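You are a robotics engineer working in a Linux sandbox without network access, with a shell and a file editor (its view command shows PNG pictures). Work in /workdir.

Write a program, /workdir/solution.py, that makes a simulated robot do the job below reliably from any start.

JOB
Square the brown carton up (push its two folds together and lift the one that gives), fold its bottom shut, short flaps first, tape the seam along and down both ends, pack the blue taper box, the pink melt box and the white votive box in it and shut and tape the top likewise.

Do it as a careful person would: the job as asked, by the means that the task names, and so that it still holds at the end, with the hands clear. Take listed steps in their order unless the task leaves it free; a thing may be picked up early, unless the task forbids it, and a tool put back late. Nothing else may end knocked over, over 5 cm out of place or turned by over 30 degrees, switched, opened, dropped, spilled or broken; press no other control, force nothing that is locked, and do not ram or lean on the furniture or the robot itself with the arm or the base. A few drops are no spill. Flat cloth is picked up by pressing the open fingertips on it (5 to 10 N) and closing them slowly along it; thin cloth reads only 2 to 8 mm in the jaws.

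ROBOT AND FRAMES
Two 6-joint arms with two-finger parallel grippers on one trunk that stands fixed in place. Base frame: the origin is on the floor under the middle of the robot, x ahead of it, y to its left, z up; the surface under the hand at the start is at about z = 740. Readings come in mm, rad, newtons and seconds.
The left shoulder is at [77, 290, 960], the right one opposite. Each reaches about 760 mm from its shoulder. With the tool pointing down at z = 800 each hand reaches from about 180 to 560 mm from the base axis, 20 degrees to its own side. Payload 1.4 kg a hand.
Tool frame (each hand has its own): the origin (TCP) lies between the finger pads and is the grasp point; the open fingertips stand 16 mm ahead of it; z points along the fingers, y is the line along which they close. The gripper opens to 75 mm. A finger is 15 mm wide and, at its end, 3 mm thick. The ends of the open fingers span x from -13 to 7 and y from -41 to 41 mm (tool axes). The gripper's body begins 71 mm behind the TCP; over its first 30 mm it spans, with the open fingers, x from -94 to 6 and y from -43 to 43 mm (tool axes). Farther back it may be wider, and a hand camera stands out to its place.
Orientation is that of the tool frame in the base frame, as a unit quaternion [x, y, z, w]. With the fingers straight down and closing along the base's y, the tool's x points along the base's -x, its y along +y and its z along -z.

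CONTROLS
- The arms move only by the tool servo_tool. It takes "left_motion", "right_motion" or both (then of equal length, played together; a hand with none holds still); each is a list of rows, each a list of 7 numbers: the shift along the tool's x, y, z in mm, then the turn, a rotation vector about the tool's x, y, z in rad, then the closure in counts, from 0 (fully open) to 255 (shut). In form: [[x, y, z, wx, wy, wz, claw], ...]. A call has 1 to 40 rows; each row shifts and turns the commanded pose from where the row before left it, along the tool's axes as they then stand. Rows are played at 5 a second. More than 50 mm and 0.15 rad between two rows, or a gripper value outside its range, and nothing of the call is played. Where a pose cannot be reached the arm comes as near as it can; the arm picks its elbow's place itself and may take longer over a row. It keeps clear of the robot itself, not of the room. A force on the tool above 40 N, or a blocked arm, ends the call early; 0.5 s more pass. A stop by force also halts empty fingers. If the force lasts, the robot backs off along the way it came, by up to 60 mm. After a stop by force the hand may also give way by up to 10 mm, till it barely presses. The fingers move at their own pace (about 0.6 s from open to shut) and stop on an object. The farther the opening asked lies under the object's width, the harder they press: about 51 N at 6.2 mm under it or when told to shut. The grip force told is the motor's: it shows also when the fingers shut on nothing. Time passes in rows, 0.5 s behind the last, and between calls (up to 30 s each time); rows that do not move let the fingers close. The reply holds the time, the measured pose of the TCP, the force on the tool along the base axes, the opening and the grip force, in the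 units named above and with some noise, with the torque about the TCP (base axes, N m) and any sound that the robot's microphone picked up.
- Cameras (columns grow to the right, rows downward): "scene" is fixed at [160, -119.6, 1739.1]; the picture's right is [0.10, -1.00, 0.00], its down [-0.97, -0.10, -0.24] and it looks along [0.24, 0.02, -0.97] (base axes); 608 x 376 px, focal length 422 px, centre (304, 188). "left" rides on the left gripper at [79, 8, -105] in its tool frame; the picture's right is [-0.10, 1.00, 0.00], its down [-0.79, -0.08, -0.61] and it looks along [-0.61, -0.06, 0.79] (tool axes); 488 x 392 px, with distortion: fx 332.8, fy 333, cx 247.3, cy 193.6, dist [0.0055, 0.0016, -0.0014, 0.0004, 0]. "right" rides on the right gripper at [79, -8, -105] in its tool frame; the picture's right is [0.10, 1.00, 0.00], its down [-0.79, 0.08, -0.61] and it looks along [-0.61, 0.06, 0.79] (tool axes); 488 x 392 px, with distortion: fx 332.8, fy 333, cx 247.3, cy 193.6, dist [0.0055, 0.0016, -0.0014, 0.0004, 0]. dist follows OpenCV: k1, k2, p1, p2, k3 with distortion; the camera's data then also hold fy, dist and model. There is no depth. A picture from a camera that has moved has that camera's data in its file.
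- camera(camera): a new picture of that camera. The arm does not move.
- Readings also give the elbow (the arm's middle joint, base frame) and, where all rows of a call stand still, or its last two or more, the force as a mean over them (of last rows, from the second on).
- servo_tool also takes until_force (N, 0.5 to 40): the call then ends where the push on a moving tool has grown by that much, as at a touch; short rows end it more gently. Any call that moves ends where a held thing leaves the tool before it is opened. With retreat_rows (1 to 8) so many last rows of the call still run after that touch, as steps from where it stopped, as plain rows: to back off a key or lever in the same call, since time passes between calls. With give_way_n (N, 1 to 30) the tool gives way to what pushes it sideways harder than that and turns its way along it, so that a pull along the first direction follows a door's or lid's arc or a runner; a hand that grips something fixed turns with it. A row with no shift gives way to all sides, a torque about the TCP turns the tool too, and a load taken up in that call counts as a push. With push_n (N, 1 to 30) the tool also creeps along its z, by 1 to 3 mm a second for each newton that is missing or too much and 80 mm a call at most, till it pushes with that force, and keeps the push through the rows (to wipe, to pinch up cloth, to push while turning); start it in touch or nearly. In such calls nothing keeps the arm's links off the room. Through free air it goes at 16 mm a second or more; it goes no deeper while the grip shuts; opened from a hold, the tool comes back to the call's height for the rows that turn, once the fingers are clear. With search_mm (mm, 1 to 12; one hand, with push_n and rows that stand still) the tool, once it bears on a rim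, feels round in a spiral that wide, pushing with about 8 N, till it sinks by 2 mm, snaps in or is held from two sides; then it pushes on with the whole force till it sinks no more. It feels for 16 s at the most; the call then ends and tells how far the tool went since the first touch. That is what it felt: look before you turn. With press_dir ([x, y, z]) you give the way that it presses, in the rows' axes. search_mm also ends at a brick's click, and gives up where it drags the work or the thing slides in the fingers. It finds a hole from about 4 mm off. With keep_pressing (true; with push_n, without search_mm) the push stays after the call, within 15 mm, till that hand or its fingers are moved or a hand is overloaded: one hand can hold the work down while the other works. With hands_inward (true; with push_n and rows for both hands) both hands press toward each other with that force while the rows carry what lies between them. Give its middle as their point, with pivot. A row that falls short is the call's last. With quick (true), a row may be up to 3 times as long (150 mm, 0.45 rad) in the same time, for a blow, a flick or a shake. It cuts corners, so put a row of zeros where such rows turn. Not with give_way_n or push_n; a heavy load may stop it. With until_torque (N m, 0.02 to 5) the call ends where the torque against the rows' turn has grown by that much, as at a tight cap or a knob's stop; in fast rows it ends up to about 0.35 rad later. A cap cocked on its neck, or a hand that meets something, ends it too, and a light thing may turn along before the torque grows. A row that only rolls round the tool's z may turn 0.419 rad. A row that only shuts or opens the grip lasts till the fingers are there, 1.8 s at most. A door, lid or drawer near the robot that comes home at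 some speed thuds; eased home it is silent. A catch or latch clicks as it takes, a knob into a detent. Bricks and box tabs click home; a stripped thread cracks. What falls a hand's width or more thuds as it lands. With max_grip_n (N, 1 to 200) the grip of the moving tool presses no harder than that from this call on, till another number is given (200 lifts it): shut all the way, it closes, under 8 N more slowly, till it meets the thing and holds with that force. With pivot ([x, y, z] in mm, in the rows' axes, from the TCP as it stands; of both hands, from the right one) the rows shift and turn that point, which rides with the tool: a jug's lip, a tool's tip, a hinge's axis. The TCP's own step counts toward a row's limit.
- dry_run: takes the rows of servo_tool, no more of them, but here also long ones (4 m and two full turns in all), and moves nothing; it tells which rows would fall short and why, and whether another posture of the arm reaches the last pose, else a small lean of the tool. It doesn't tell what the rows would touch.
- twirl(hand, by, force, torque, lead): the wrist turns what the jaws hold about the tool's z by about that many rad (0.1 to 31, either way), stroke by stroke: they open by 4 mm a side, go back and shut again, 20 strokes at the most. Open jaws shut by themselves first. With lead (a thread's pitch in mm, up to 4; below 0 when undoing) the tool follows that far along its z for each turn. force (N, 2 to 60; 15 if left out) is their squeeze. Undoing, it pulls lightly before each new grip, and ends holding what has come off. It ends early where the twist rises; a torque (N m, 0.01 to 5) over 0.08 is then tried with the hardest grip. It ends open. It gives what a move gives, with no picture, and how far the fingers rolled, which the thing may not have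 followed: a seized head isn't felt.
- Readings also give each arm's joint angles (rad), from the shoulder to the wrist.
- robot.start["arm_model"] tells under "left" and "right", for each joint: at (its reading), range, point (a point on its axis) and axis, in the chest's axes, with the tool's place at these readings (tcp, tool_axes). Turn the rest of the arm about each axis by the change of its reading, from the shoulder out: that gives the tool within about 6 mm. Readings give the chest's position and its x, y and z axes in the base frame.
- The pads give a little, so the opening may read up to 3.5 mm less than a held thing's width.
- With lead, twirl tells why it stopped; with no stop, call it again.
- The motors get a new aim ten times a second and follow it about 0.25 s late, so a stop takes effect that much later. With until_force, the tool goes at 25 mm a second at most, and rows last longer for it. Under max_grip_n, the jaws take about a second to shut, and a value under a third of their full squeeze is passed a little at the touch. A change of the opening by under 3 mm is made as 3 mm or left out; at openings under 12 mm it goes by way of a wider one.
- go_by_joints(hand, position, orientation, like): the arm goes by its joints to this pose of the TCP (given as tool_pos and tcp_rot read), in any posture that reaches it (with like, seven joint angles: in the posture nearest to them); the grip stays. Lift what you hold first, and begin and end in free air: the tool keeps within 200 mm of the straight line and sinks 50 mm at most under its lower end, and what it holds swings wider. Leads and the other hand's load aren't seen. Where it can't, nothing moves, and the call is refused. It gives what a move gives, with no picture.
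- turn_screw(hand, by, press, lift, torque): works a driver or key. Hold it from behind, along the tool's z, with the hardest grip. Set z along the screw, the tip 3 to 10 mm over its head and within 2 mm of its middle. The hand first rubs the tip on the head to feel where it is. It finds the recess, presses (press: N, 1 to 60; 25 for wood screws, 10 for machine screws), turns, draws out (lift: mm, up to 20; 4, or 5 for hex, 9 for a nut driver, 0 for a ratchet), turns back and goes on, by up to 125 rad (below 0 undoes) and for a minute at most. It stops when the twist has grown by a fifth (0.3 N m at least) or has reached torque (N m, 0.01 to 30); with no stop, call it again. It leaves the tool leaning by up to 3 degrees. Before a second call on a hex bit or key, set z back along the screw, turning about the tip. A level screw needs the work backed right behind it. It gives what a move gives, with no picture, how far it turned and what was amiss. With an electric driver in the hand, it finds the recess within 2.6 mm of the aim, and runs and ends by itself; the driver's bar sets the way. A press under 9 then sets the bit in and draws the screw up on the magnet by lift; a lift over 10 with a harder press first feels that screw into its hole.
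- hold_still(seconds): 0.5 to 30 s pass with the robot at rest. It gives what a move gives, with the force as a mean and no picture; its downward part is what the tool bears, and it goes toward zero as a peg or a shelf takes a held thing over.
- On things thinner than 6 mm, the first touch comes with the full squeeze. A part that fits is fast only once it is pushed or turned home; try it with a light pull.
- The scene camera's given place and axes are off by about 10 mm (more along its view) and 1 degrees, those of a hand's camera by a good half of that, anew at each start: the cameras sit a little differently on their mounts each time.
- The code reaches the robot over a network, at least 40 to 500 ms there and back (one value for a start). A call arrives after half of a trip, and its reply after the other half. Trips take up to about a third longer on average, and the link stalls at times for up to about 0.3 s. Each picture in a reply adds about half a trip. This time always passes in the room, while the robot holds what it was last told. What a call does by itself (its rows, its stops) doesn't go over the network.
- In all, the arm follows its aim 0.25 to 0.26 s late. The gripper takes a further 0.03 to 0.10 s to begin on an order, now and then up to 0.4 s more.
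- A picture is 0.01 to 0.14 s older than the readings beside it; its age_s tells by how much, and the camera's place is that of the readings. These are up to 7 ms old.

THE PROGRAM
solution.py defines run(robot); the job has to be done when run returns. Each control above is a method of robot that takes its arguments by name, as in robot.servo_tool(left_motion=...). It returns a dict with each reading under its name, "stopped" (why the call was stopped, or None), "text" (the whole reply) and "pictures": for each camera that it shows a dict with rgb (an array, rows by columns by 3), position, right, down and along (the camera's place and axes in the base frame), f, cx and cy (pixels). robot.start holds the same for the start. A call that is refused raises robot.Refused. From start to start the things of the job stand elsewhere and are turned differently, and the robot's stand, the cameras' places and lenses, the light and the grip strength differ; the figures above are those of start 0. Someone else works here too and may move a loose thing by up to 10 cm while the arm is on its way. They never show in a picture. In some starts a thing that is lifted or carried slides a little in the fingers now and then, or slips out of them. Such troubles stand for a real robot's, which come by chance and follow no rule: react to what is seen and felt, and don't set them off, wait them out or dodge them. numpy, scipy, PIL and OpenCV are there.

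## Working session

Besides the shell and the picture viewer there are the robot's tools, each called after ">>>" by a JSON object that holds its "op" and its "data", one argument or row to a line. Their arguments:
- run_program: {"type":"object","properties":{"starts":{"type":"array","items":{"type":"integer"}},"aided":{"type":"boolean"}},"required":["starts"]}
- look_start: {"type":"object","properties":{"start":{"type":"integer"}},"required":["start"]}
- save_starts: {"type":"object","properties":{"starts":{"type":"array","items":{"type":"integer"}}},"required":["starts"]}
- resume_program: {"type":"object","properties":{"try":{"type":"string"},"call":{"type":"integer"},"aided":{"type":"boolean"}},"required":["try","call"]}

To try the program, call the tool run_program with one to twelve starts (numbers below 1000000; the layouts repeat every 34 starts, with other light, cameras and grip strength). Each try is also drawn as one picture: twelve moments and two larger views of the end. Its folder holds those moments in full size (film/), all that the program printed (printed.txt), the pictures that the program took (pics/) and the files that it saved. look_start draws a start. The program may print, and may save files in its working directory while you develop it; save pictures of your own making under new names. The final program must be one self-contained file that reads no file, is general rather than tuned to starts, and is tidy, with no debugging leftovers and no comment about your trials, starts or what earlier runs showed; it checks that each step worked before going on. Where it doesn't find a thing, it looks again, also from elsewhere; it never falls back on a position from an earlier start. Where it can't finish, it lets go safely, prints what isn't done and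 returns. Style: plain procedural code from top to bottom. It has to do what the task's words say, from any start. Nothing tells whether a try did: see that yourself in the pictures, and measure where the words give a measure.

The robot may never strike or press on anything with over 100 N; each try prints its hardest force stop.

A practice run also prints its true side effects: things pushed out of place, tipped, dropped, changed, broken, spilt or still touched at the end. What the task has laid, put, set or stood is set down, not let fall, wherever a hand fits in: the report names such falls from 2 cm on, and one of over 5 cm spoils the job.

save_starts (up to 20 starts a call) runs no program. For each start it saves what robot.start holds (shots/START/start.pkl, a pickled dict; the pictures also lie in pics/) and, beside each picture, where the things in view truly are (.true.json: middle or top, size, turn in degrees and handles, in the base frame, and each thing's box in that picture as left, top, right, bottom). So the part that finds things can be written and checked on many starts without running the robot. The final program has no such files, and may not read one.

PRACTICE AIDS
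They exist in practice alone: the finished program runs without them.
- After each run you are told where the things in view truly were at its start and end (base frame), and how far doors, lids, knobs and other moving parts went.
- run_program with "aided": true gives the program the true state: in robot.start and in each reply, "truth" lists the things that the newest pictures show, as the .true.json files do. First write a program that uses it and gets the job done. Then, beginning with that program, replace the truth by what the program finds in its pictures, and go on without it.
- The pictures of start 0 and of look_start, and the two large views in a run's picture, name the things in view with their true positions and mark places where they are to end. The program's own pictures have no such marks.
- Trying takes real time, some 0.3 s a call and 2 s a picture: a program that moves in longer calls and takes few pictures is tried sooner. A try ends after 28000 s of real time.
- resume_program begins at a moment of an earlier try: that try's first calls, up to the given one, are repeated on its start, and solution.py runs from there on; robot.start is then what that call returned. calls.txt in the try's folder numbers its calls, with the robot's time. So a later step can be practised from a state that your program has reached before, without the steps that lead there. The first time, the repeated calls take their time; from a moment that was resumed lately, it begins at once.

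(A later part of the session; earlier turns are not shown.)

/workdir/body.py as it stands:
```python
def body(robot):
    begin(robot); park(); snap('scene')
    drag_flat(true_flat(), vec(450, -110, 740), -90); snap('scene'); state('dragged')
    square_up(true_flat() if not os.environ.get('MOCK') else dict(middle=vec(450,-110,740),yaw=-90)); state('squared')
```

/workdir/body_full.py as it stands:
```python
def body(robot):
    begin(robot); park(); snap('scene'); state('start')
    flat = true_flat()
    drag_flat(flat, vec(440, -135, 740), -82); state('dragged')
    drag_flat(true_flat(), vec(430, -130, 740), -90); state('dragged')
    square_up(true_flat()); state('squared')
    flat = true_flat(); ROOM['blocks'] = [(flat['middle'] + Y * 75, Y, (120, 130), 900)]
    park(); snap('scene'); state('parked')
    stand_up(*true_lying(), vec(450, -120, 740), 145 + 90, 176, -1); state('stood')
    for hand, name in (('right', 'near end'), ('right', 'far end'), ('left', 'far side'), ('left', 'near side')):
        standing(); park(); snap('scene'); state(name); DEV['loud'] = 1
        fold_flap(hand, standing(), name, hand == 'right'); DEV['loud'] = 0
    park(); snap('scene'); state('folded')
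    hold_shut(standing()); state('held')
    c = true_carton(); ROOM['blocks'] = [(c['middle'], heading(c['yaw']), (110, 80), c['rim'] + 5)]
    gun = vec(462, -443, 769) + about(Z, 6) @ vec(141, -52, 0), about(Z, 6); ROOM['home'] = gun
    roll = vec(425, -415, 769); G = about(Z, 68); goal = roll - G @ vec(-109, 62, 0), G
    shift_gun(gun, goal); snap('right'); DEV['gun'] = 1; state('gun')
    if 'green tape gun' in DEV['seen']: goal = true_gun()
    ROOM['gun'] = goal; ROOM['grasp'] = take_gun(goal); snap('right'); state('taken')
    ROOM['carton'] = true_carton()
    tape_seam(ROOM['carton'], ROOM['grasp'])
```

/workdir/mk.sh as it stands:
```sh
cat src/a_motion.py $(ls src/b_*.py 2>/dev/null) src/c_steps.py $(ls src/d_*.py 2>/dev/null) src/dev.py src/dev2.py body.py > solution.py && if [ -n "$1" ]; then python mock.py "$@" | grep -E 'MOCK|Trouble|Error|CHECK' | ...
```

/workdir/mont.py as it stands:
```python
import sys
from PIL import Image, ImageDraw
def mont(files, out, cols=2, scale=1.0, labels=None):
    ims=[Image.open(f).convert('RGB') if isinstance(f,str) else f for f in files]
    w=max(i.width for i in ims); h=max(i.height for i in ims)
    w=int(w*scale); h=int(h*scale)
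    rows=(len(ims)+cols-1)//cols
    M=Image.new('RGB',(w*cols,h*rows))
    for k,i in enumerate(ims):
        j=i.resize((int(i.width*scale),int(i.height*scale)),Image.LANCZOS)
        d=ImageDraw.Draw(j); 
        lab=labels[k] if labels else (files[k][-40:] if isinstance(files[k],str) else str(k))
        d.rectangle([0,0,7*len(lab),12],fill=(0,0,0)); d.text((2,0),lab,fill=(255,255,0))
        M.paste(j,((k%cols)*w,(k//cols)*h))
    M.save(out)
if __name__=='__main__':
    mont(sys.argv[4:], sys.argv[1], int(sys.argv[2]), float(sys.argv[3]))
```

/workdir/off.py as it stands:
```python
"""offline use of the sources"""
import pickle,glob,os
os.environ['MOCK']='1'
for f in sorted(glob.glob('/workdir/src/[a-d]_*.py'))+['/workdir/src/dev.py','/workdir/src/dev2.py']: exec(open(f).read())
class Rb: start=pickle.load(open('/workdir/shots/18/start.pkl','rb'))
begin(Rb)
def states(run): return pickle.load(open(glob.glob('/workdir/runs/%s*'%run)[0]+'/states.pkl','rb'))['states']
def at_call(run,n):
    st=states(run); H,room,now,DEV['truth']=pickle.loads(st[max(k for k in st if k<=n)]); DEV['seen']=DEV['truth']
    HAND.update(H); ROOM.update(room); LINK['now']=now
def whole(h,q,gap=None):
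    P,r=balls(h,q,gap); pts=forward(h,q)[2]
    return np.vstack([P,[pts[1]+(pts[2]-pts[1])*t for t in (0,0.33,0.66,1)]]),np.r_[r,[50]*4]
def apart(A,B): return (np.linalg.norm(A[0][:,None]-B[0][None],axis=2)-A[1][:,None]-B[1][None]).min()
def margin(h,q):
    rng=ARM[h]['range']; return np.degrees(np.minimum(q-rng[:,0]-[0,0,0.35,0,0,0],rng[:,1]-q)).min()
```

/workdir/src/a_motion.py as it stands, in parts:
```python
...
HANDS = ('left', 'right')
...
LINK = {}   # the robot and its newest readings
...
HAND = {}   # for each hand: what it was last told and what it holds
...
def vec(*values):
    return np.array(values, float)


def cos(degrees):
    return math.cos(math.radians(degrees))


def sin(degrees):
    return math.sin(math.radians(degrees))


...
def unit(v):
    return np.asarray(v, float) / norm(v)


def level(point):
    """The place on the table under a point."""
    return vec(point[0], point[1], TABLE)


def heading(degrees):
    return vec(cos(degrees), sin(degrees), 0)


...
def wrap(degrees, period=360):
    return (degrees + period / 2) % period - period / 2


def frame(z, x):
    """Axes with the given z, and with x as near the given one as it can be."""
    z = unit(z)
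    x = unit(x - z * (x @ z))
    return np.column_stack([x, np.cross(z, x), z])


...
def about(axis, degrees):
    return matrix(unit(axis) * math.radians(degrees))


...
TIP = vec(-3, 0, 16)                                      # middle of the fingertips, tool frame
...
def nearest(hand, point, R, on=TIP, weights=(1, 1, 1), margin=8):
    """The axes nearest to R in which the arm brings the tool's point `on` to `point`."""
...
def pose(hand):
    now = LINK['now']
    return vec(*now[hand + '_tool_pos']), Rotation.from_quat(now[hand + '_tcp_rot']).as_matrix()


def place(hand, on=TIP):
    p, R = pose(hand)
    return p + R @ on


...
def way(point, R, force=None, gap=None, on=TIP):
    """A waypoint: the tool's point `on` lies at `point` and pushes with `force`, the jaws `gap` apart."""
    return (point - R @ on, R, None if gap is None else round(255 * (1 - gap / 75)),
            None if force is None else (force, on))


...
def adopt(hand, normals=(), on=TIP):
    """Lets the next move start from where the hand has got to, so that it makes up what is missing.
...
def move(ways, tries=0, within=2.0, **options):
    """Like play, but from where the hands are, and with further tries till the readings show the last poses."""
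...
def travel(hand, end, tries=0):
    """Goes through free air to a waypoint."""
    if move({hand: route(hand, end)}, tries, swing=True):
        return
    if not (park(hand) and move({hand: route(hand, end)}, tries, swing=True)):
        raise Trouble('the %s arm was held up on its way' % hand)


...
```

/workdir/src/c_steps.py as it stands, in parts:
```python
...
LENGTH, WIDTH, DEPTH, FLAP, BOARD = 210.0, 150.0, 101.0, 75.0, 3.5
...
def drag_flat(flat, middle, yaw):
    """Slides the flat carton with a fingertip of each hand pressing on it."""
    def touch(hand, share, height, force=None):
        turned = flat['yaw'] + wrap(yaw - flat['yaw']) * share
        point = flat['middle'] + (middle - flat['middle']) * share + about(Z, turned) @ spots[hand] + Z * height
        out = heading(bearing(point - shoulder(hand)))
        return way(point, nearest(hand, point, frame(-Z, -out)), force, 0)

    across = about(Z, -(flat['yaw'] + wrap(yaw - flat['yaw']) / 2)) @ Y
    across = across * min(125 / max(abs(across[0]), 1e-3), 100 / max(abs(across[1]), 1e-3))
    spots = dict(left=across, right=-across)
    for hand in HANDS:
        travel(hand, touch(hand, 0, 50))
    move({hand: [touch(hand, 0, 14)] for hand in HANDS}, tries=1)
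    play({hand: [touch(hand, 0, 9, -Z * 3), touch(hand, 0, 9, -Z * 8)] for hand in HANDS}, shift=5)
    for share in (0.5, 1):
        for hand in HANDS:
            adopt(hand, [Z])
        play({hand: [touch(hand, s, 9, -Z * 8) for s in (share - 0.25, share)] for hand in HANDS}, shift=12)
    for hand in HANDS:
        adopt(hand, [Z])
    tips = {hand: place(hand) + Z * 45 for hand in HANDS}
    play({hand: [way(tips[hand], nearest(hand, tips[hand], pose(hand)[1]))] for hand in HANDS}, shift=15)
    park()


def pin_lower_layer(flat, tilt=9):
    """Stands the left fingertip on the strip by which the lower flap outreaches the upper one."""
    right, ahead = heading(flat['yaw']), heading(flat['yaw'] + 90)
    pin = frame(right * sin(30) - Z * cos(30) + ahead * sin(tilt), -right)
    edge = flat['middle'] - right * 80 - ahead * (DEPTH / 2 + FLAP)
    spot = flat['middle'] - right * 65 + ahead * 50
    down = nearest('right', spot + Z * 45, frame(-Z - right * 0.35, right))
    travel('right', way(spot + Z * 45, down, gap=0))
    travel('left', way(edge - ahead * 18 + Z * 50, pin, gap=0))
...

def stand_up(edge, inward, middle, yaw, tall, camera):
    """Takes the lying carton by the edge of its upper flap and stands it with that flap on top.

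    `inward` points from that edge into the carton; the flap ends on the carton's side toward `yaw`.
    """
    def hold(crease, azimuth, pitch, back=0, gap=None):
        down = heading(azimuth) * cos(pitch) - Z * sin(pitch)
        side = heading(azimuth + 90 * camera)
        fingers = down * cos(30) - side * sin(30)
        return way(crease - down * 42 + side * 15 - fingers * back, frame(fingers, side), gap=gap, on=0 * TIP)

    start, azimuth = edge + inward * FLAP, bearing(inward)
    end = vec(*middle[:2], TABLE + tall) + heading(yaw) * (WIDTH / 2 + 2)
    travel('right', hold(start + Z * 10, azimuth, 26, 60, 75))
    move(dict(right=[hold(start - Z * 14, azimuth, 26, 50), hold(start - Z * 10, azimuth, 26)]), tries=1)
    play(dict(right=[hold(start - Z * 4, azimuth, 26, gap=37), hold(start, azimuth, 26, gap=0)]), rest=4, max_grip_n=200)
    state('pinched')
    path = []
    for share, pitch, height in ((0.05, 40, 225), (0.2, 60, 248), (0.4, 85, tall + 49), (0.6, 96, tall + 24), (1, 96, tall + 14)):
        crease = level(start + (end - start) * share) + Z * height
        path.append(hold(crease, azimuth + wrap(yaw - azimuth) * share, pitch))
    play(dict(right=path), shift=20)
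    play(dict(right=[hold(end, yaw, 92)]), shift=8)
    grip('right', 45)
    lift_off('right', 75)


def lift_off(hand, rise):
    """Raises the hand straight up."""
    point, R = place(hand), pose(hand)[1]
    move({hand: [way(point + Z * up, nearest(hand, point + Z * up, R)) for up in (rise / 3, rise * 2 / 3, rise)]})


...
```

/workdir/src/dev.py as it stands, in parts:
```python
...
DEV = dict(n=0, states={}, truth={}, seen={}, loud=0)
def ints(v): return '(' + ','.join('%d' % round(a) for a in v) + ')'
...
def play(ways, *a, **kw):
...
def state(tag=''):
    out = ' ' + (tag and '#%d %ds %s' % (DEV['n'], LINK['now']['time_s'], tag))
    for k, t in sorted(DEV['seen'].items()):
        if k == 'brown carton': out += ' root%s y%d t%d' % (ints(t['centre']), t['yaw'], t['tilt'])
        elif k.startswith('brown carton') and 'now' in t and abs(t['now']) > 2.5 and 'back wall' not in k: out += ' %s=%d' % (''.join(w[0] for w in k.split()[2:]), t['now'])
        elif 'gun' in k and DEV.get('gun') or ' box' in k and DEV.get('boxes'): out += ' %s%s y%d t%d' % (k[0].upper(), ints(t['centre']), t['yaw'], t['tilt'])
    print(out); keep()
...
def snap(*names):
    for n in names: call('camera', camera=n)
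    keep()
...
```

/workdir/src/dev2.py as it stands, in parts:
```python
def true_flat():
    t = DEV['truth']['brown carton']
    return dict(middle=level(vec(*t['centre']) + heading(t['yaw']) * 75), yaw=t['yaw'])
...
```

```bash
cd /workdir
python - <<'EOF'
s=open('src/c_steps.py').read()
a=s.index("def pin_lower_layer("); b=s.index("def stand_up(")
s=s[:a]+'''def pin_lower_layer(flat, tilt=30):
    """Stands the left fingertip on the strip by which the lower flap outreaches the upper one."""
    right, ahead = heading(flat['yaw']), heading(flat['yaw'] + 90)
    pin = frame(right * sin(12) - Z * cos(tilt) + ahead * sin(tilt), -right)
    edge = flat['middle'] - right * 65 - ahead * (DEPTH / 2 + FLAP)
    spot = flat['middle'] - right * 50 + ahead * 45
    down = nearest('right', spot + Z * 45, frame(-Z - right * 0.45, right))
    travel('right', way(spot + Z * 45, down, gap=0))
    travel('left', way(edge - ahead * 20 + Z * 50, pin, gap=0))
    move(dict(left=[way(edge - ahead * 20 + Z * 17, pin)], right=[way(spot + Z * 18, down)]), tries=1)
    foot = edge - ahead * 20 + Z * 3
    play(dict(left=[way(foot, pin, -Z * force) for force in (3, 8, 12)],
              right=[way(spot + Z * 9, down, -Z * force) for force in (3, 9, 16)]), shift=6)
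    pressed = place('left')[2]
    play(dict(left=[way(foot, pin, -Z * 4), way(foot, pin, -Z * 1.5)]))
    edge[2] = place('left')[2]; print('    table', pressed, edge[2])

    def show(tag): print('    ', tag, ints(10 * vec((place('left') - edge) @ right, (place('left') - edge) @ ahead, (place('left') - edge)[2])), end=''); state()
    adopt('left', [Z])
    play(dict(left=[way(edge - ahead * 6, pin, -Z), way(edge, pin, ahead * 4 - Z / 2)]), shift=4); show('at edge')
    edge = edge + ahead * ((place('left') - edge) @ ahead)
    for attempt in range(4):
        adopt('left', [ahead])
        play(dict(left=[way(edge + Z * 7 + ahead * 4, pin, ahead * 4 + Z)]), shift=3); show('risen')
        if place('left')[2] - edge[2] > 5:
            break
    for side in (-12, 12, 0):
        play(dict(left=[way(edge + Z * 4 + ahead * 8 + right * side, pin, ahead * 5)]), shift=5); show('in')
    snap('left')
    play(dict(left=[way(edge + Z * 3.5 + ahead * 8, pin, ahead * push - Z * force) for push, force in ((5, 2), (5, 5), (4, 8), (2, 13))]), shift=3); show('pressed')
    print('    dz', place('left')[2] - pressed)
    lift_off('right', 40); show('alone')
    return 1.5 < place('left')[2] - pressed < 6.5


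def square_up(flat):
    """Holds the lower layer down with a fingertip, pushes the far fold toward the other and lifts it."""
    right, ahead = heading(flat['yaw']), heading(flat['yaw'] + 90)
    crease = flat['middle'] + right * 35

    def fold(angle, force=0.0, out=0, up=0):
        radius = np.interp(angle, [0, 15, 45], [148, 148, 130]) + out
        lean = np.interp(angle, [0, 15, 60], [25, 25, 50])
        point = crease + right * radius * cos(angle) + Z * (radius * sin(angle) + up) - ahead * np.interp(angle, [45, 120], [70, 20])
        return way(point, frame(-right * sin(lean) - Z * cos(lean), -ahead), -right * force, 0)

    print(pin_lower_layer(flat))
    foot = place('left')
    def show(tag): print('    ', tag, ints(10 * (place('left') - foot)), ints(place('right')), end=''); state()
    travel('right', fold(0, out=20, up=45))
    move(dict(right=[fold(0, out=20, up=12)]), tries=1)
    play(dict(right=[fold(0, out=20, up=-2)]), shift=8); show('down')
    play(dict(right=[fold(0, 2, out=-4), fold(0, 4, out=-4)]), shift=6); show('touch')
    crease = crease + right * ((place('right') - crease) @ right - 148)
    adopt('right', [right, Z])
    for part in ([fold(0, 4.5)], [fold(4, 4.5), fold(8, 4.5)], [fold(16, 4)], [fold(25, 3)], [fold(35, 2), fold(45, 1)]):
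        play(dict(right=part), shift=6); show('lift')
    for first in (50, 86, 122):
        play(dict(right=[fold(angle) for angle in range(first, first + 37, 6)]), shift=12); show('arc')
    snap('scene')
    play(dict(right=[fold(angle) for angle in range(150, 59, -10)]), shift=15)
    (p, R), (q, Q) = pose('left'), pose('right')
    move(dict(left=[(p + Z * 12, R), (p + Z * 25 - ahead * 22, R), (p + Z * 90 - ahead * 30 - right * 60, R)],
              right=[(q + right * 20 + Z * 10, Q), (q + right * 40 + Z * 30, Q), (q + right * 60 + Z * 50, Q)]))


'''+s[b:]
open('src/c_steps.py','w').write(s)
EOF
sed -i 's/vec(450, -110, 740)/vec(460, -110, 740)/; s/vec(450,-110,740)/vec(460,-110,740)/' body.py; sh mk.sh 18
```

```text
CHECK #35 apart -4 shelf 162 margin 40 square_up:535
CHECK #37 apart -3 shelf 137 margin 38 square_up:537
MOCK END, time 102
```

```bash
cd /workdir && sed -i 's/np.interp(angle, \[45, 120\], \[70, 20\])/np.interp(angle, [45, 120], [70, -15])/' src/c_steps.py; sh mk.sh 18
```

```text
MOCK END, time 102
```

>>> {"op": "run_program", "data": {
  "starts": [18,28,31],
  "aided": true
}}

```text
start 18: the program ran to its end; ended at 111 s after 43 calls; force stops 0; side effects: none; picture: runs/055_start18/film.png
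truly, at the start (base frame, mm): brown carton middle [428.0, -55.0, 742.0], turned -90.0 degrees; blue taper box middle [398.0, 200.0, 753.0], turned 2.0 degrees; brown carton inside top [383.0, -55.0, 818.0], turned -90.0 degrees; pink melt box middle [396.0, 118.0, 757.0], turned 5.0 degrees; white votive box middle [628.0, 174.0, 760.0], turned -110.0 degrees; purple wax rosette middle [398.0, 336.0, 766.0], turned 132.0 degrees; teal wax rosette middle [458.0, 336.0, 766.0], turned -154.0 degrees; brown carton front bottom flap middle [339.0, -55.0, 742.0], turned to 0.0 degrees (shut 90.0, open 0.0); brown carton left bottom flap middle [343.0, -25.0, 748.0], turned to 0.0 degrees (shut 90.0, open 0.0); pink wax bloom middle [398.0, 394.0, 766.0], turned 95.0 degrees; brown carton back bottom flap middle [339.0, -205.0, 751.0], turned to 0.0 degrees (shut 90.0, open 0.0); plant board middle [458.0, 365.0, 750.0], turned -90.0 degrees; tall wax cactus middle [518.0, 365.0, 782.0], turned -117.0 degrees; brown carton left wall middle [428.0, -25.0, 748.0], turned to 2.0 degrees (shut 90.0, open 0.0); brown carton back wall middle [428.0, -205.0, 751.0], turned to 178.0 degrees (shut 90.0, open 0.0); brown carton left top flap middle [513.0, -25.0, 748.0], turned to 0.0 degrees (shut 90.0, open 0.0)
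truly, at the end (base frame, mm): brown carton middle [466.0, -10.0, 742.0], turned -88.0 degrees; blue taper box middle [397.0, 204.0, 753.0], turned 3.0 degrees; pink melt box middle [393.0, 154.0, 757.0], turned 3.0 degrees; white votive box middle [629.0, 183.0, 760.0], turned -114.0 degrees; brown carton back bottom flap middle [378.0, -23.0, 895.0], turned to 0.0 degrees (shut 90.0, open 0.0); brown carton left bottom flap middle [378.0, 88.0, 819.0], turned to 1.3 degrees (shut 90.0, open 0.0); brown carton front bottom flap middle [377.0, -13.0, 742.0], turned to -0.1 degrees (shut 90.0, open 0.0); brown carton right bottom flap middle [385.0, -124.0, 818.0], turned to 1.4 degrees (shut 90.0, open 0.0); brown carton back wall middle [466.0, -20.0, 895.0], turned to 94.0 degrees (shut 90.0, open 0.0); brown carton left wall middle [463.0, 92.0, 819.0], turned to 86.0 degrees (shut 90.0, open 0.0); brown carton right wall middle [470.0, -122.0, 818.0], turned to 86.0 degrees (shut 90.0, open 0.0); brown carton right top flap middle [555.0, -119.0, 818.0], turned to 0.1 degrees (shut 90.0, open 0.0); green tape gun middle [462.0, -445.0, 769.0], turned 6.0 degrees; brown carton left top flap middle [548.0, 94.0, 819.0], turned to 1.3 degrees (shut 90.0, open 0.0); brown carton back top flap middle [555.0, -17.0, 896.0], turned to -0.8 degrees (shut 90.0, open 0.0); brown carton front top flap middle [555.0, -7.0, 742.0], turned to 0.5 degrees (shut 90.0, open 0.0)
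truly, parts that move: brown carton front bottom flap turns from 90 (shut) to 0 (open) degrees: 0 at the start, -0.8 to 0.2 on the way, -0.1 at the end; brown carton left bottom flap turns from 90 (shut) to 0 (open) degrees: 0 at the start, -1.6 to 1.4 on the way, 1.3 at the end; brown carton back bottom flap turns from 90 (shut) to 0 (open) degrees: 0 at the start, 0 to 0 on the way, 0 at the end; brown carton left wall turns from 90 (shut) to 0 (open) degrees: 2 at the start, 2 to 135 on the way, 86 at the end; brown carton back wall turns from 90 (shut) to 0 (open) degrees: 178 at the start, 45 to 178 on the way, 94 at the end; brown carton left top flap turns from 90 (shut) to 0 (open) degrees: 0 at the start, 0 to 3.5 on the way, 1.3 at the end; brown carton front top flap turns from 90 (shut) to 0 (open) degrees: 0 at the start, 0 to 0.5 on the way, 0.5 at the end; brown carton back top flap turns from 90 (shut) to 0 (open) degrees: 0 at the start, -0.8 to 0 on the way, -0.8 at the end
 #12 33s dragged root(450,-42,742) y-91 t0
    table 735.7921806150877 737.6953362058805
     at edge (75,-46,7)  root(450,-42,742) y-91 t0
     risen (65,11,22)  root(450,-41,742) y-91 t0
     risen (-60,68,74)  root(452,-41,742) y-92 t0
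     in (-164,133,64)  root(459,-37,742) y-95 t0
     in (-155,121,60)  root(459,-37,742) y-95 t0
     in (-160,136,42)  root(459,-37,742) y-95 t0
     pressed (-167,105,8)  root(459,-37,742) y-95 t0
    dz 2.715638993931975
     alone (-168,103,9)  root(459,-37,742) y-95 t0
True
     down (1,0,0) (374,-318,739)  root(459,-37,742) y-95 t0
     touch (1,1,0) (369,-283,739)  root(459,-37,742) y-95 t0
     lift (2,4,0) (372,-282,738)  root(459,-37,742) y-95 t0
     lift (7,12,-1) (373,-280,754)  root(460,-35,742) y-95 t0 lw=7
     lift (15,19,-2) (376,-275,774)  root(460,-33,742) y-94 t0 lw=15
     lift (18,23,-2) (378,-269,791)  root(461,-32,742) y-94 t0 lw=22
     lift (25,71,-6) (385,-243,823)  root(462,-24,742) y-92 t0 lw=37
     arc (28,76,-5) (426,-147,863)  root(463,-21,742) y-91 t0 lw=80
     arc (27,75,-6) (468,-68,850)  root(463,-20,742) y-91 t0 lw=116
     arc (56,108,-4) (473,-23,824)  root(466,-10,742) y-88 t0 ltf=3 lw=135
 #43 110s squared root(466,-10,742) y-88 t0 lw=86 rw=86

start 28: the program ran to its end; ended at 106 s after 43 calls; force stops 0; side effects: none; picture: runs/055_start28/film.png
truly, at the start (base frame, mm): brown carton middle [408.0, -63.0, 742.0], turned -90.0 degrees; blue taper box middle [382.0, 196.0, 753.0], turned -5.0 degrees; brown carton inside top [363.0, -63.0, 818.0], turned -90.0 degrees; pink melt box middle [396.0, 113.0, 757.0], turned -6.0 degrees; white votive box middle [555.0, 207.0, 760.0], turned 157.0 degrees; brown carton front bottom flap middle [319.0, -64.0, 742.0], turned to 0.0 degrees (shut 90.0, open 0.0); brown carton left bottom flap middle [322.0, -33.0, 748.0], turned to 0.0 degrees (shut 90.0, open 0.0); brown carton left wall middle [407.0, -33.0, 748.0], turned to 2.0 degrees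 (shut 90.0, open 0.0); brown carton back bottom flap middle [319.0, -213.0, 751.0], turned to 0.0 degrees (shut 90.0, open 0.0); purple wax rosette middle [398.0, 336.0, 766.0], turned 132.0 degrees; brown carton back wall middle [408.0, -213.0, 751.0], turned to 178.0 degrees (shut 90.0, open 0.0); teal wax rosette middle [458.0, 336.0, 766.0], turned -154.0 degrees; pink wax bloom middle [398.0, 394.0, 766.0], turned 95.0 degrees; brown carton left top flap middle [492.0, -33.0, 748.0], turned to 0.0 degrees (shut 90.0, open 0.0); brown carton front top flap middle [496.0, -63.0, 742.0], turned to 0.0 degrees (shut 90.0, open 0.0); plant board middle [458.0, 365.0, 750.0], turned -90.0 degrees
truly, at the end (base frame, mm): brown carton middle [478.0, 13.0, 742.0], turned -82.0 degrees; blue taper box middle [380.0, 218.0, 753.0], turned 8.0 degrees; pink melt box middle [387.0, 168.0, 757.0], turned 8.0 degrees; white votive box middle [555.0, 207.0, 760.0], turned 157.0 degrees; brown carton left bottom flap middle [380.0, 101.0, 819.0], turned to 1.3 degrees (shut 90.0, open 0.0); brown carton back bottom flap middle [391.0, -11.0, 895.0], turned to 0.0 degrees (shut 90.0, open 0.0); brown carton front bottom flap middle [390.0, 1.0, 742.0], turned to -0.1 degrees (shut 90.0, open 0.0); brown carton right bottom flap middle [409.0, -110.0, 818.0], turned to 1.0 degrees (shut 90.0, open 0.0); brown carton left wall middle [464.0, 113.0, 819.0], turned to 85.7 degrees (shut 90.0, open 0.0); brown carton back wall middle [479.0, 2.0, 895.0], turned to 94.3 degrees (shut 90.0, open 0.0); brown carton right wall middle [493.0, -98.0, 818.0], turned to 85.7 degrees (shut 90.0, open 0.0); green tape gun middle [462.0, -443.0, 769.0], turned 6.0 degrees; brown carton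 left top flap middle [548.0, 124.0, 819.0], turned to 1.3 degrees (shut 90.0, open 0.0); brown carton right top flap middle [578.0, -87.0, 818.0], turned to 0.0 degrees (shut 90.0, open 0.0); brown carton back top flap middle [567.0, 14.0, 895.0], turned to 0.0 degrees (shut 90.0, open 0.0); purple wax rosette middle [398.0, 336.0, 766.0], turned 132.0 degrees
truly, parts that move: brown carton front bottom flap turns from 90 (shut) to 0 (open) degrees: 0 at the start, -0.6 to 1.2 on the way, -0.1 at the end; brown carton left bottom flap turns from 90 (shut) to 0 (open) degrees: 0 at the start, -2 to 1.3 on the way, 1.3 at the end; brown carton left wall turns from 90 (shut) to 0 (open) degrees: 2 at the start, 2 to 135 on the way, 85.7 at the end; brown carton back bottom flap turns from 90 (shut) to 0 (open) degrees: 0 at the start, 0 to 0 on the way, 0 at the end; brown carton back wall turns from 90 (shut) to 0 (open) degrees: 178 at the start, 45 to 178 on the way, 94.3 at the end; brown carton left top flap turns from 90 (shut) to 0 (open) degrees: 0 at the start, 0 to 1.4 on the way, 1.3 at the end; brown carton front top flap turns from 90 (shut) to 0 (open) degrees: 0 at the start, 0 to 1 on the way, 1 at the end; brown carton back top flap turns from 90 (shut) to 0 (open) degrees: 0 at the start, 0 to 0 on the way, 0 at the end
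 #12 32s dragged root(459,-33,742) y-90 t0
    table 745.4608102146187 747.5311199844916
     at edge (-13,-19,9)  root(459,-33,742) y-90 t0
     risen (-13,8,24)  root(459,-33,742) y-90 t0
     risen (0,6,36)  root(460,-33,742) y-90 t0
     risen (3,57,83)  root(460,-32,742) y-91 t0
     in (-97,125,60)  root(467,-30,742) y-94 t0
     in (-68,121,76)  root(467,-30,742) y-94 t0
     in (-69,130,54)  root(467,-30,742) y-94 t0
     pressed (-64,91,17)  root(467,-30,742) y-94 t0
    dz 3.769202663011697
     alone (-64,89,18)  root(467,-30,742) y-94 t0
True
     down (1,0,0) (390,-309,741)  root(467,-30,742) y-94 t0
     touch (2,2,0) (387,-276,743)  root(467,-30,742) y-94 t0
     lift (2,2,0) (388,-275,743)  root(467,-29,742) y-94 t0
     lift (3,5,0) (387,-274,755)  root(467,-29,742) y-94 t0 lw=6
     lift (5,7,-2) (388,-270,775)  root(468,-28,742) y-94 t0 lw=14
     lift (9,14,-3) (391,-264,792)  root(468,-27,742) y-93 t0 lw=21
     lift (30,76,-4) (398,-238,825)  root(470,-17,743) y-92 t1 lw=35
     arc (53,74,1) (427,-138,865)  root(474,-10,742) y-89 t0 lw=81
     arc (56,73,1) (474,-58,850)  root(475,-9,742) y-89 t0 lw=120
     arc (102,145,-5) (480,-12,830)  root(479,13,742) y-82 t0 lw=135
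 #43 106s squared root(478,13,742) y-82 t0 lw=85 rw=85

start 31: the program ran to its end; ended at 108 s after 43 calls; force stops 0; side effects: none; picture: runs/055_start31/film.png
truly, at the start (base frame, mm): brown carton middle [337.0, -21.0, 742.0], turned -83.0 degrees; blue taper box middle [388.0, 248.0, 753.0], turned -7.0 degrees; brown carton inside top [293.0, -26.0, 818.0], turned -83.0 degrees; pink melt box middle [490.0, 130.0, 757.0], turned -2.0 degrees; white votive box middle [623.0, 120.0, 760.0], turned 107.0 degrees; purple wax rosette middle [398.0, 336.0, 766.0], turned 132.0 degrees; brown carton left bottom flap middle [249.0, -1.0, 748.0], turned to 0.0 degrees (shut 90.0, open 0.0); brown carton front bottom flap middle [249.0, -32.0, 742.0], turned to 0.0 degrees (shut 90.0, open 0.0); teal wax rosette middle [458.0, 336.0, 766.0], turned -154.0 degrees; brown carton left wall middle [333.0, 9.0, 748.0], turned to 2.0 degrees (shut 90.0, open 0.0); brown carton back bottom flap middle [268.0, -181.0, 751.0], turned to 0.0 degrees (shut 90.0, open 0.0); pink wax bloom middle [398.0, 394.0, 766.0], turned 95.0 degrees; brown carton back wall middle [356.0, -169.0, 751.0], turned to 178.0 degrees (shut 90.0, open 0.0); plant board middle [458.0, 365.0, 750.0], turned -90.0 degrees; tall wax cactus middle [518.0, 365.0, 782.0], turned -117.0 degrees; brown carton left top flap middle [418.0, 20.0, 748.0], turned to 0.0 degrees (shut 90.0, open 0.0)
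truly, at the end (base frame, mm): brown carton middle [467.0, -2.0, 742.0], turned -83.0 degrees; blue taper box middle [388.0, 248.0, 753.0], turned -7.0 degrees; pink melt box middle [483.0, 168.0, 757.0], turned 7.0 degrees; white votive box middle [623.0, 120.0, 760.0], turned 107.0 degrees; brown carton left bottom flap middle [371.0, 87.0, 819.0], turned to 0.4 degrees (shut 90.0, open 0.0); brown carton back bottom flap middle [381.0, -26.0, 895.0], turned to 0.0 degrees (shut 90.0, open 0.0); brown carton front bottom flap middle [379.0, -13.0, 742.0], turned to -0.1 degrees (shut 90.0, open 0.0); brown carton right bottom flap middle [397.0, -124.0, 818.0], turned to 1.0 degrees (shut 90.0, open 0.0); brown carton left wall middle [455.0, 98.0, 819.0], turned to 84.8 degrees (shut 90.0, open 0.0); brown carton back wall middle [469.0, -15.0, 895.0], turned to 95.2 degrees (shut 90.0, open 0.0); brown carton right wall middle [481.0, -114.0, 818.0], turned to 84.8 degrees (shut 90.0, open 0.0); green tape gun middle [462.0, -443.0, 769.0], turned 6.0 degrees; brown carton right top flap middle [565.0, -104.0, 818.0], turned to 0.1 degrees (shut 90.0, open 0.0); brown carton left top flap middle [539.0, 108.0, 819.0], turned to 0.5 degrees (shut 90.0, open 0.0); brown carton back top flap middle [557.0, -4.0, 895.0], turned to 0.0 degrees (shut 90.0, open 0.0); purple wax rosette middle [398.0, 336.0, 766.0], turned 132.0 degrees
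truly, parts that move: brown carton left bottom flap turns from 90 (shut) to 0 (open) degrees: 0 at the start, -1.4 to 0.4 on the way, 0.4 at the end; brown carton front bottom flap turns from 90 (shut) to 0 (open) degrees: 0 at the start, -1.8 to 0.1 on the way, -0.1 at the end; brown carton left wall turns from 90 (shut) to 0 (open) degrees: 2 at the start, 2 to 135 on the way, 84.8 at the end; brown carton back bottom flap turns from 90 (shut) to 0 (open) degrees: 0 at the start, 0 to 0 on the way, 0 at the end; brown carton back wall turns from 90 (shut) to 0 (open) degrees: 178 at the start, 45 to 178 on the way, 95.2 at the end; brown carton left top flap turns from 90 (shut) to 0 (open) degrees: 0 at the start, 0 to 0.5 on the way, 0.5 at the end; brown carton front top flap turns from 90 (shut) to 0 (open) degrees: 0 at the start, 0 to 0.8 on the way, 0.7 at the end; brown carton back top flap turns from 90 (shut) to 0 (open) degrees: 0 at the start, 0 to 0 on the way, 0 at the end
 #12 34s dragged root(453,-33,742) y-88 t0
    table 742.2027128087983 744.6878977246578
     at edge (13,-54,10)  root(453,-33,742) y-88 t0
     risen (15,-5,25)  root(453,-33,742) y-88 t0
     risen (-30,-3,32)  root(453,-33,742) y-88 t0
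     risen (3,43,91)  root(453,-33,742) y-88 t0
     in (-98,109,66)  root(459,-30,742) y-91 t0
     in (-88,103,59)  root(459,-30,742) y-91 t0
     in (-90,112,51)  root(459,-30,742) y-91 t0
     pressed (-85,75,12)  root(459,-30,742) y-91 t0
    dz 3.6671756967604097
     alone (-86,73,12)  root(459,-30,742) y-91 t0
True
     down (1,-1,1) (394,-313,739)  root(459,-30,742) y-91 t0
     touch (2,1,1) (388,-280,738)  root(459,-30,742) y-91 t0
     lift (4,5,1) (391,-279,738)  root(460,-28,742) y-91 t0
     lift (9,10,2) (392,-277,753)  root(460,-27,742) y-90 t0 lw=7
     lift (15,15,2) (394,-272,773)  root(461,-26,742) y-90 t0 lw=15
     lift (20,21,0) (396,-265,792)  root(461,-24,742) y-89 t0 lw=23
     lift (27,54,0) (399,-233,826)  root(462,-19,742) y-89 t0 lw=41
     arc (46,59,0) (436,-141,865)  root(465,-11,742) y-86 t1 lw=79
     arc (46,59,-1) (474,-61,849)  root(465,-11,742) y-86 t0 lw=114
     arc (60,83,-1) (474,-14,821)  root(467,-2,742) y-83 t0 lw=135
 #43 107s squared root(467,-2,742) y-83 t0 lw=84 rw=84
```

```bash
cd /workdir
python - <<'EOF'
s=open('src/c_steps.py').read()
s=s.replace("""    for side in (-12, 12, 0):
        play(dict(left=[way(edge + Z * 4 + ahead * 8 + right * side, pin, ahead * 5)]), shift=5); show('in')
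    snap('left')
    play(dict(left=[way(edge + Z * 3.5 + ahead * 8, pin, ahead * push - Z * force) for push, force in ((5, 2), (5, 5), (4, 8), (2, 13))]), shift=3); show('pressed')
""","""    play(dict(left=[way(edge + Z * 5 + ahead * 6, pin, ahead * 4.5)]), shift=5); show('in')
    play(dict(left=[way(edge + Z * 3.5 + ahead * 6, pin, ahead * push - Z * force) for push, force in ((4.5, 2), (4.5, 5), (4, 8), (2.5, 13))]), shift=3); show('pressed')
""")
s=s.replace("""    for first in (50, 86, 122):
        play(dict(right=[fold(angle) for angle in range(first, first + 37, 6)]), shift=12); show('arc')
    snap('scene')
    play(dict(right=[fold(angle) for angle in range(150, 59, -10)]), shift=15)
""","""    play(dict(right=[fold(angle) for angle in range(51, 148, 6)]), shift=12); show('arc')
    play(dict(right=[fold(angle) for angle in range(140, 59, -10)]), shift=15)
""")
s=s.replace("""for part in ([fold(0, 4.5)], [fold(4, 4.5), fold(8, 4.5)], [fold(16, 4)], [fold(25, 3)], [fold(35, 2), fold(45, 1)]):
        play(dict(right=part), shift=6); show('lift')""","""play(dict(right=[fold(*step) for step in ((0, 4.5), (4, 4.5), (8, 4.5), (16, 4), (25, 3), (35, 2), (45, 1))]), shift=6); show('lift')""")
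open('src/c_steps.py','w').write(s)
s=open('body_full.py').read()
s=s.replace("""    drag_flat(flat, vec(440, -135, 740), -82); state('dragged')
    drag_flat(true_flat(), vec(430, -130, 740), -90); state('dragged')
    square_up(true_flat()); state('squared')""","""    drag_flat(flat, vec(455, -135, 740), -93); snap('scene'); state('dragged')
    square_up(true_flat() if not os.environ.get('MOCK') else dict(middle=vec(455,-135,740),yaw=-93)); state('squared')""")
s=s.replace("; DEV['loud'] = 1\n","\n")
open('body_full.py','w').write(s)
EOF
cp body_full.py body.py; sh mk.sh 18
```

```text
CHECK #7 apart 105 shelf 169 margin 1 drag_flat:469
CHECK #81 apart 250 shelf 216 margin 2 fold_flap:601
CHECK #82 apart 238 shelf 207 margin 0 fold_flap:601
CHECK #83 apart 229 shelf 196 margin 0 fold_flap:601
CHECK #84 apart 221 shelf 183 margin -4 fold_flap:601
CHECK #85 apart 224 shelf 182 margin -3 fold_flap:601
CHECK #86 apart 233 shelf 193 margin 0 fold_flap:601
CHECK #87 apart 248 shelf 199 margin 0 fold_flap:603
CHECK #88 apart 259 shelf 248 margin 2 fold_flap:604
CHECK #92 apart 238 shelf 159 margin -5 fold_flap:592
CHECK #93 apart 239 shelf 231 margin -2 fold_flap:593
CHECK #94 apart 242 shelf 230 margin -2 fold_flap:601
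CHECK #95 apart 253 shelf 227 margin -1 fold_flap:601
CHECK #96 apart 269 shelf 234 margin -1 fold_flap:601
CHECK #97 apart 279 shelf 233 margin -2 fold_flap:601
CHECK #98 apart 292 shelf 236 margin 2 fold_flap:601
CHECK #99 apart 298 shelf 231 margin 0 fold_flap:601
CHECK #103 apart 252 shelf 262 margin 1 fold_flap:604
CHECK #150 apart 24 shelf 232 margin 56 roll:680
CHECK #152 apart 24 shelf 182 margin 44 roll:680
CHECK #160 apart 20 shelf 109 margin 33 tape_seam:703
CHECK #162 apart 22 shelf 109 margin 32 roll:680
CHECK #163 apart 22 shelf 107 margin 32 roll:680
MOCK END, time 372
```

>>> {"op": "run_program", "data": {
  "starts": [18],
  "aided": true
}}

```text
start 18: the program ran to its end; ended at 105 s after 34 calls; force stops 0; side effects: none; picture: runs/056_start18/film.png
truly, at the start (base frame, mm): brown carton middle [428.0, -55.0, 742.0], turned -90.0 degrees; blue taper box middle [398.0, 200.0, 753.0], turned 2.0 degrees; brown carton inside top [383.0, -55.0, 818.0], turned -90.0 degrees; pink melt box middle [396.0, 118.0, 757.0], turned 5.0 degrees; white votive box middle [628.0, 174.0, 760.0], turned -110.0 degrees; purple wax rosette middle [398.0, 336.0, 766.0], turned 132.0 degrees; teal wax rosette middle [458.0, 336.0, 766.0], turned -154.0 degrees; brown carton front bottom flap middle [339.0, -55.0, 742.0], turned to 0.0 degrees (shut 90.0, open 0.0); brown carton left bottom flap middle [343.0, -25.0, 748.0], turned to 0.0 degrees (shut 90.0, open 0.0); pink wax bloom middle [398.0, 394.0, 766.0], turned 95.0 degrees; brown carton back bottom flap middle [339.0, -205.0, 751.0], turned to 0.0 degrees (shut 90.0, open 0.0); plant board middle [458.0, 365.0, 750.0], turned -90.0 degrees; tall wax cactus middle [518.0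, 365.0, 782.0], turned -117.0 degrees; brown carton left wall middle [428.0, -25.0, 748.0], turned to 2.0 degrees (shut 90.0, open 0.0); brown carton back wall middle [428.0, -205.0, 751.0], turned to 178.0 degrees (shut 90.0, open 0.0); brown carton left top flap middle [513.0, -25.0, 748.0], turned to 0.0 degrees (shut 90.0, open 0.0)
truly, at the end (base frame, mm): brown carton middle [429.0, -47.0, 742.0], turned -88.0 degrees; blue taper box middle [398.0, 200.0, 753.0], turned 2.0 degrees; brown carton inside top [384.0, -49.0, 819.0], turned -88.0 degrees; pink melt box middle [396.0, 118.0, 757.0], turned 5.0 degrees; white votive box middle [628.0, 174.0, 760.0], turned -110.0 degrees; pink wax bloom middle [398.0, 394.0, 766.0], turned 95.0 degrees; green tape gun middle [462.0, -445.0, 769.0], turned 6.0 degrees; concrete candle trough middle [478.0, 590.0, 763.0], turned -90.0 degrees; purple wax rosette middle [398.0, 336.0, 766.0], turned 132.0 degrees
truly, parts that move: brown carton front bottom flap turns from 90 (shut) to 0 (open) degrees: 0 at the start, -0.1 to 0 on the way, -0 at the end; brown carton left bottom flap turns from 90 (shut) to 0 (open) degrees: 0 at the start, 0 to 0.4 on the way, 0.4 at the end; brown carton back bottom flap turns from 90 (shut) to 0 (open) degrees: 0 at the start, -1.3 to 0 on the way, -1.2 at the end; brown carton left wall turns from 90 (shut) to 0 (open) degrees: 2 at the start, 2 to 2 on the way, 2 at the end; brown carton back wall turns from 90 (shut) to 0 (open) degrees: 178 at the start, 178 to 178 on the way, 178 at the end; brown carton left top flap turns from 90 (shut) to 0 (open) degrees: 0 at the start, 0 to 0 on the way, 0 at the end; brown carton front top flap turns from 90 (shut) to 0 (open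) degrees: 0 at the start, 0 to 0.1 on the way, 0.1 at the end; brown carton back top flap turns from 90 (shut) to 0 (open) degrees: 0 at the start, 0 to 0 on the way, 0 at the end
 #2 5s start root(428,-55,742) y-90 t0
 #12 33s dragged root(428,-58,742) y-89 t0
   #17 left hand out of reach, approached as far as the arm can: row 4 (row 4: the arm would meet the robot's body; short by 9.0 mm and 0.035 rad)
    table 737.4468217525255 757.0551840977638
     at edge (30,131,209)  root(428,-58,742) y-89 t0
     risen (123,297,345)  root(428,-58,742) y-89 t0
     in (115,324,309)  root(428,-58,742) y-89 t0
     pressed (21,101,-88)  root(428,-58,742) y-89 t0
    dz 10.781670406774879
     alone (21,100,-88)  root(428,-58,742) y-89 t0
False
     down (0,0,0) (362,-337,739)  root(428,-58,742) y-89 t0
     touch (-1,24,-3) (359,-309,737)  root(428,-55,742) y-89 t0
     lift (0,74,-5) (365,-249,830)  root(429,-47,742) y-88 t0
     arc (0,73,-5) (447,-48,813)  root(429,-47,742) y-88 t0
 #32 95s squared root(429,-47,742) y-88 t0
 #34 104s parked root(429,-47,742) y-88 t0
route:388 <- travel:412 <- stand_up:551 <- body:815 <- run:759 Trouble('a pose is out of reach')
```

```bash
cd /workdir && python - <<'EOF'
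exec(open('off.py').read())
st=states('056')
for k in sorted(st):
    if 3<=k<=11:
        H,room,now,T=pickle.loads(st[k]); LINK['now']=now
        print(k,[(ints(place(h)),ints(now[h+'_ft_force'])) for h in HANDS], T['brown carton']['centre'])
EOF
python mont.py view/m.png 2 1 shots/23/pics/000_scene.png shots/26/pics/000_scene.png
```

```text
3 [('(415,-12,792)', '(-6,5,-1)'), ('(160,-581,1022)', '(2,-4,4)')] [428.0, -55.0, 742.0]
4 [('(416,-12,792)', '(-5,5,0)'), ('(429,-251,793)', '(0,-1,2)')] [428.0, -55.0, 742.0]
5 [('(435,6,754)', '(0,0,1)'), ('(433,-261,753)', '(0,1,2)')] [428.0, -55.0, 742.0]
6 [('(428,0,751)', '(6,-3,1)'), ('(431,-254,753)', '(5,-1,-1)')] [426.0, -57.0, 742.0]
7 [('(427,0,748)', '(2,1,11)'), ('(430,-254,750)', '(2,0,11)')] [426.0, -57.0, 742.0]
8 [('(429,1,749)', '(-6,6,8)'), ('(430,-257,750)', '(-7,0,8)')] [426.0, -57.0, 742.0]
9 [('(432,0,749)', '(-3,2,12)'), ('(433,-259,749)', '(-9,1,9)')] [428.0, -58.0, 742.0]
10 [('(446,-8,793)', '(7,-5,0)'), ('(448,-260,788)', '(0,1,-3)')] [428.0, -58.0, 742.0]
11 [('(152,582,1012)', '(1,4,3)'), ('(159,-582,1028)', '(2,-4,2)')] [428.0, -58.0, 742.0]
```

View /workdir/view/m.png

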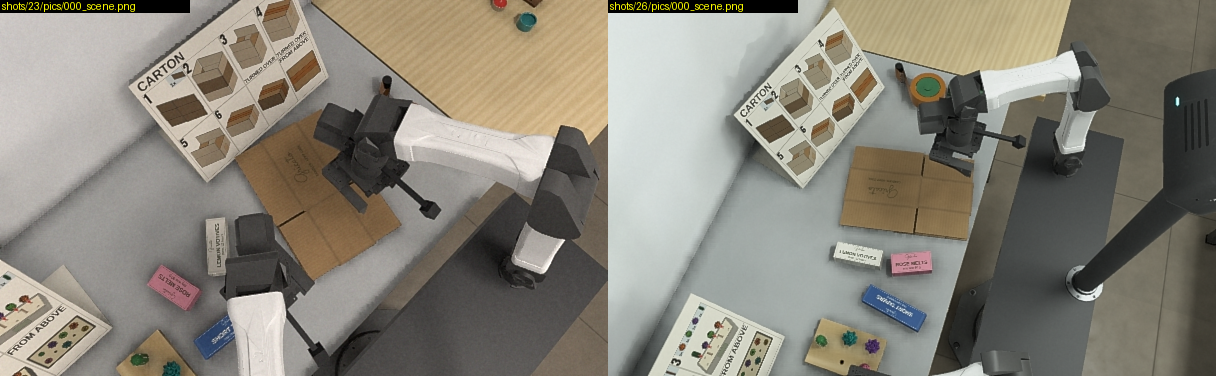

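```bash
cd /workdir && python - <<'EOF'
s=open('src/c_steps.py').read()
a=s.index("    for share in (0.5, 1):\n        for hand in HANDS:\n            adopt(hand, [Z])"); b=s.index("    for hand in HANDS:\n        adopt(hand, [Z])\n    tips")
s=s[:a]+'''    lag = {hand: level(place(hand)) - level(spot(hand, 0)) for hand in HANDS}
    for shares in ((0.25, 0.5), (0.75, 1), (1,), (1,)):
        missing = {hand: level(spot(hand, shares[-1]) + lag[hand]) - level(place(hand)) for hand in HANDS}
        if shares == (1,) and max(map(norm, missing.values())) < 8:
            break
        for hand in HANDS:
            adopt(hand, [Z])
        play({hand: [touch(hand, share, 9, unit(missing[hand]) * 2.5 - Z * 8, lag[hand]) for share in shares] for hand in HANDS}, shift=12)
'''+s[b:]
s=s.replace('''    def touch(hand, share, height, force=None):
        turned = flat['yaw'] + wrap(yaw - flat['yaw']) * share
        point = flat['middle'] + (middle - flat['middle']) * share + about(Z, turned) @ spots[hand] + Z * height
''','''    def spot(hand, share):
        turned = flat['yaw'] + wrap(yaw - flat['yaw']) * share
        return flat['middle'] + (middle - flat['middle']) * share + about(Z, turned) @ spots[hand]

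    def touch(hand, share, height, force=None, offset=0):
        point = spot(hand, share) + Z * height + offset
''')
s=s.replace("""    for hand in HANDS:
        adopt(hand, [Z])
    tips = {hand""","""    for hand in HANDS:
        HAND[hand]['push'] = -Z * 8, TIP
        adopt(hand, [Z])
    tips = {hand""") if False else s
open('src/c_steps.py','w').write(s)
EOF
sed -i 's/vec(455, -135, 740)/vec(470, -135, 740)/; s/vec(455,-135,740)/vec(470,-135,740)/' body.py; cp body.py body_full.py; sh mk.sh 18 | grep -v fold_flap
```

```text
CHECK #10 apart 128 shelf 168 margin 2 drag_flat:480
CHECK #152 apart 24 shelf 232 margin 56 roll:687
CHECK #154 apart 24 shelf 182 margin 44 roll:687
CHECK #162 apart 20 shelf 109 margin 33 tape_seam:710
CHECK #164 apart 22 shelf 109 margin 32 roll:687
CHECK #165 apart 22 shelf 107 margin 32 roll:687
MOCK END, time 376
```

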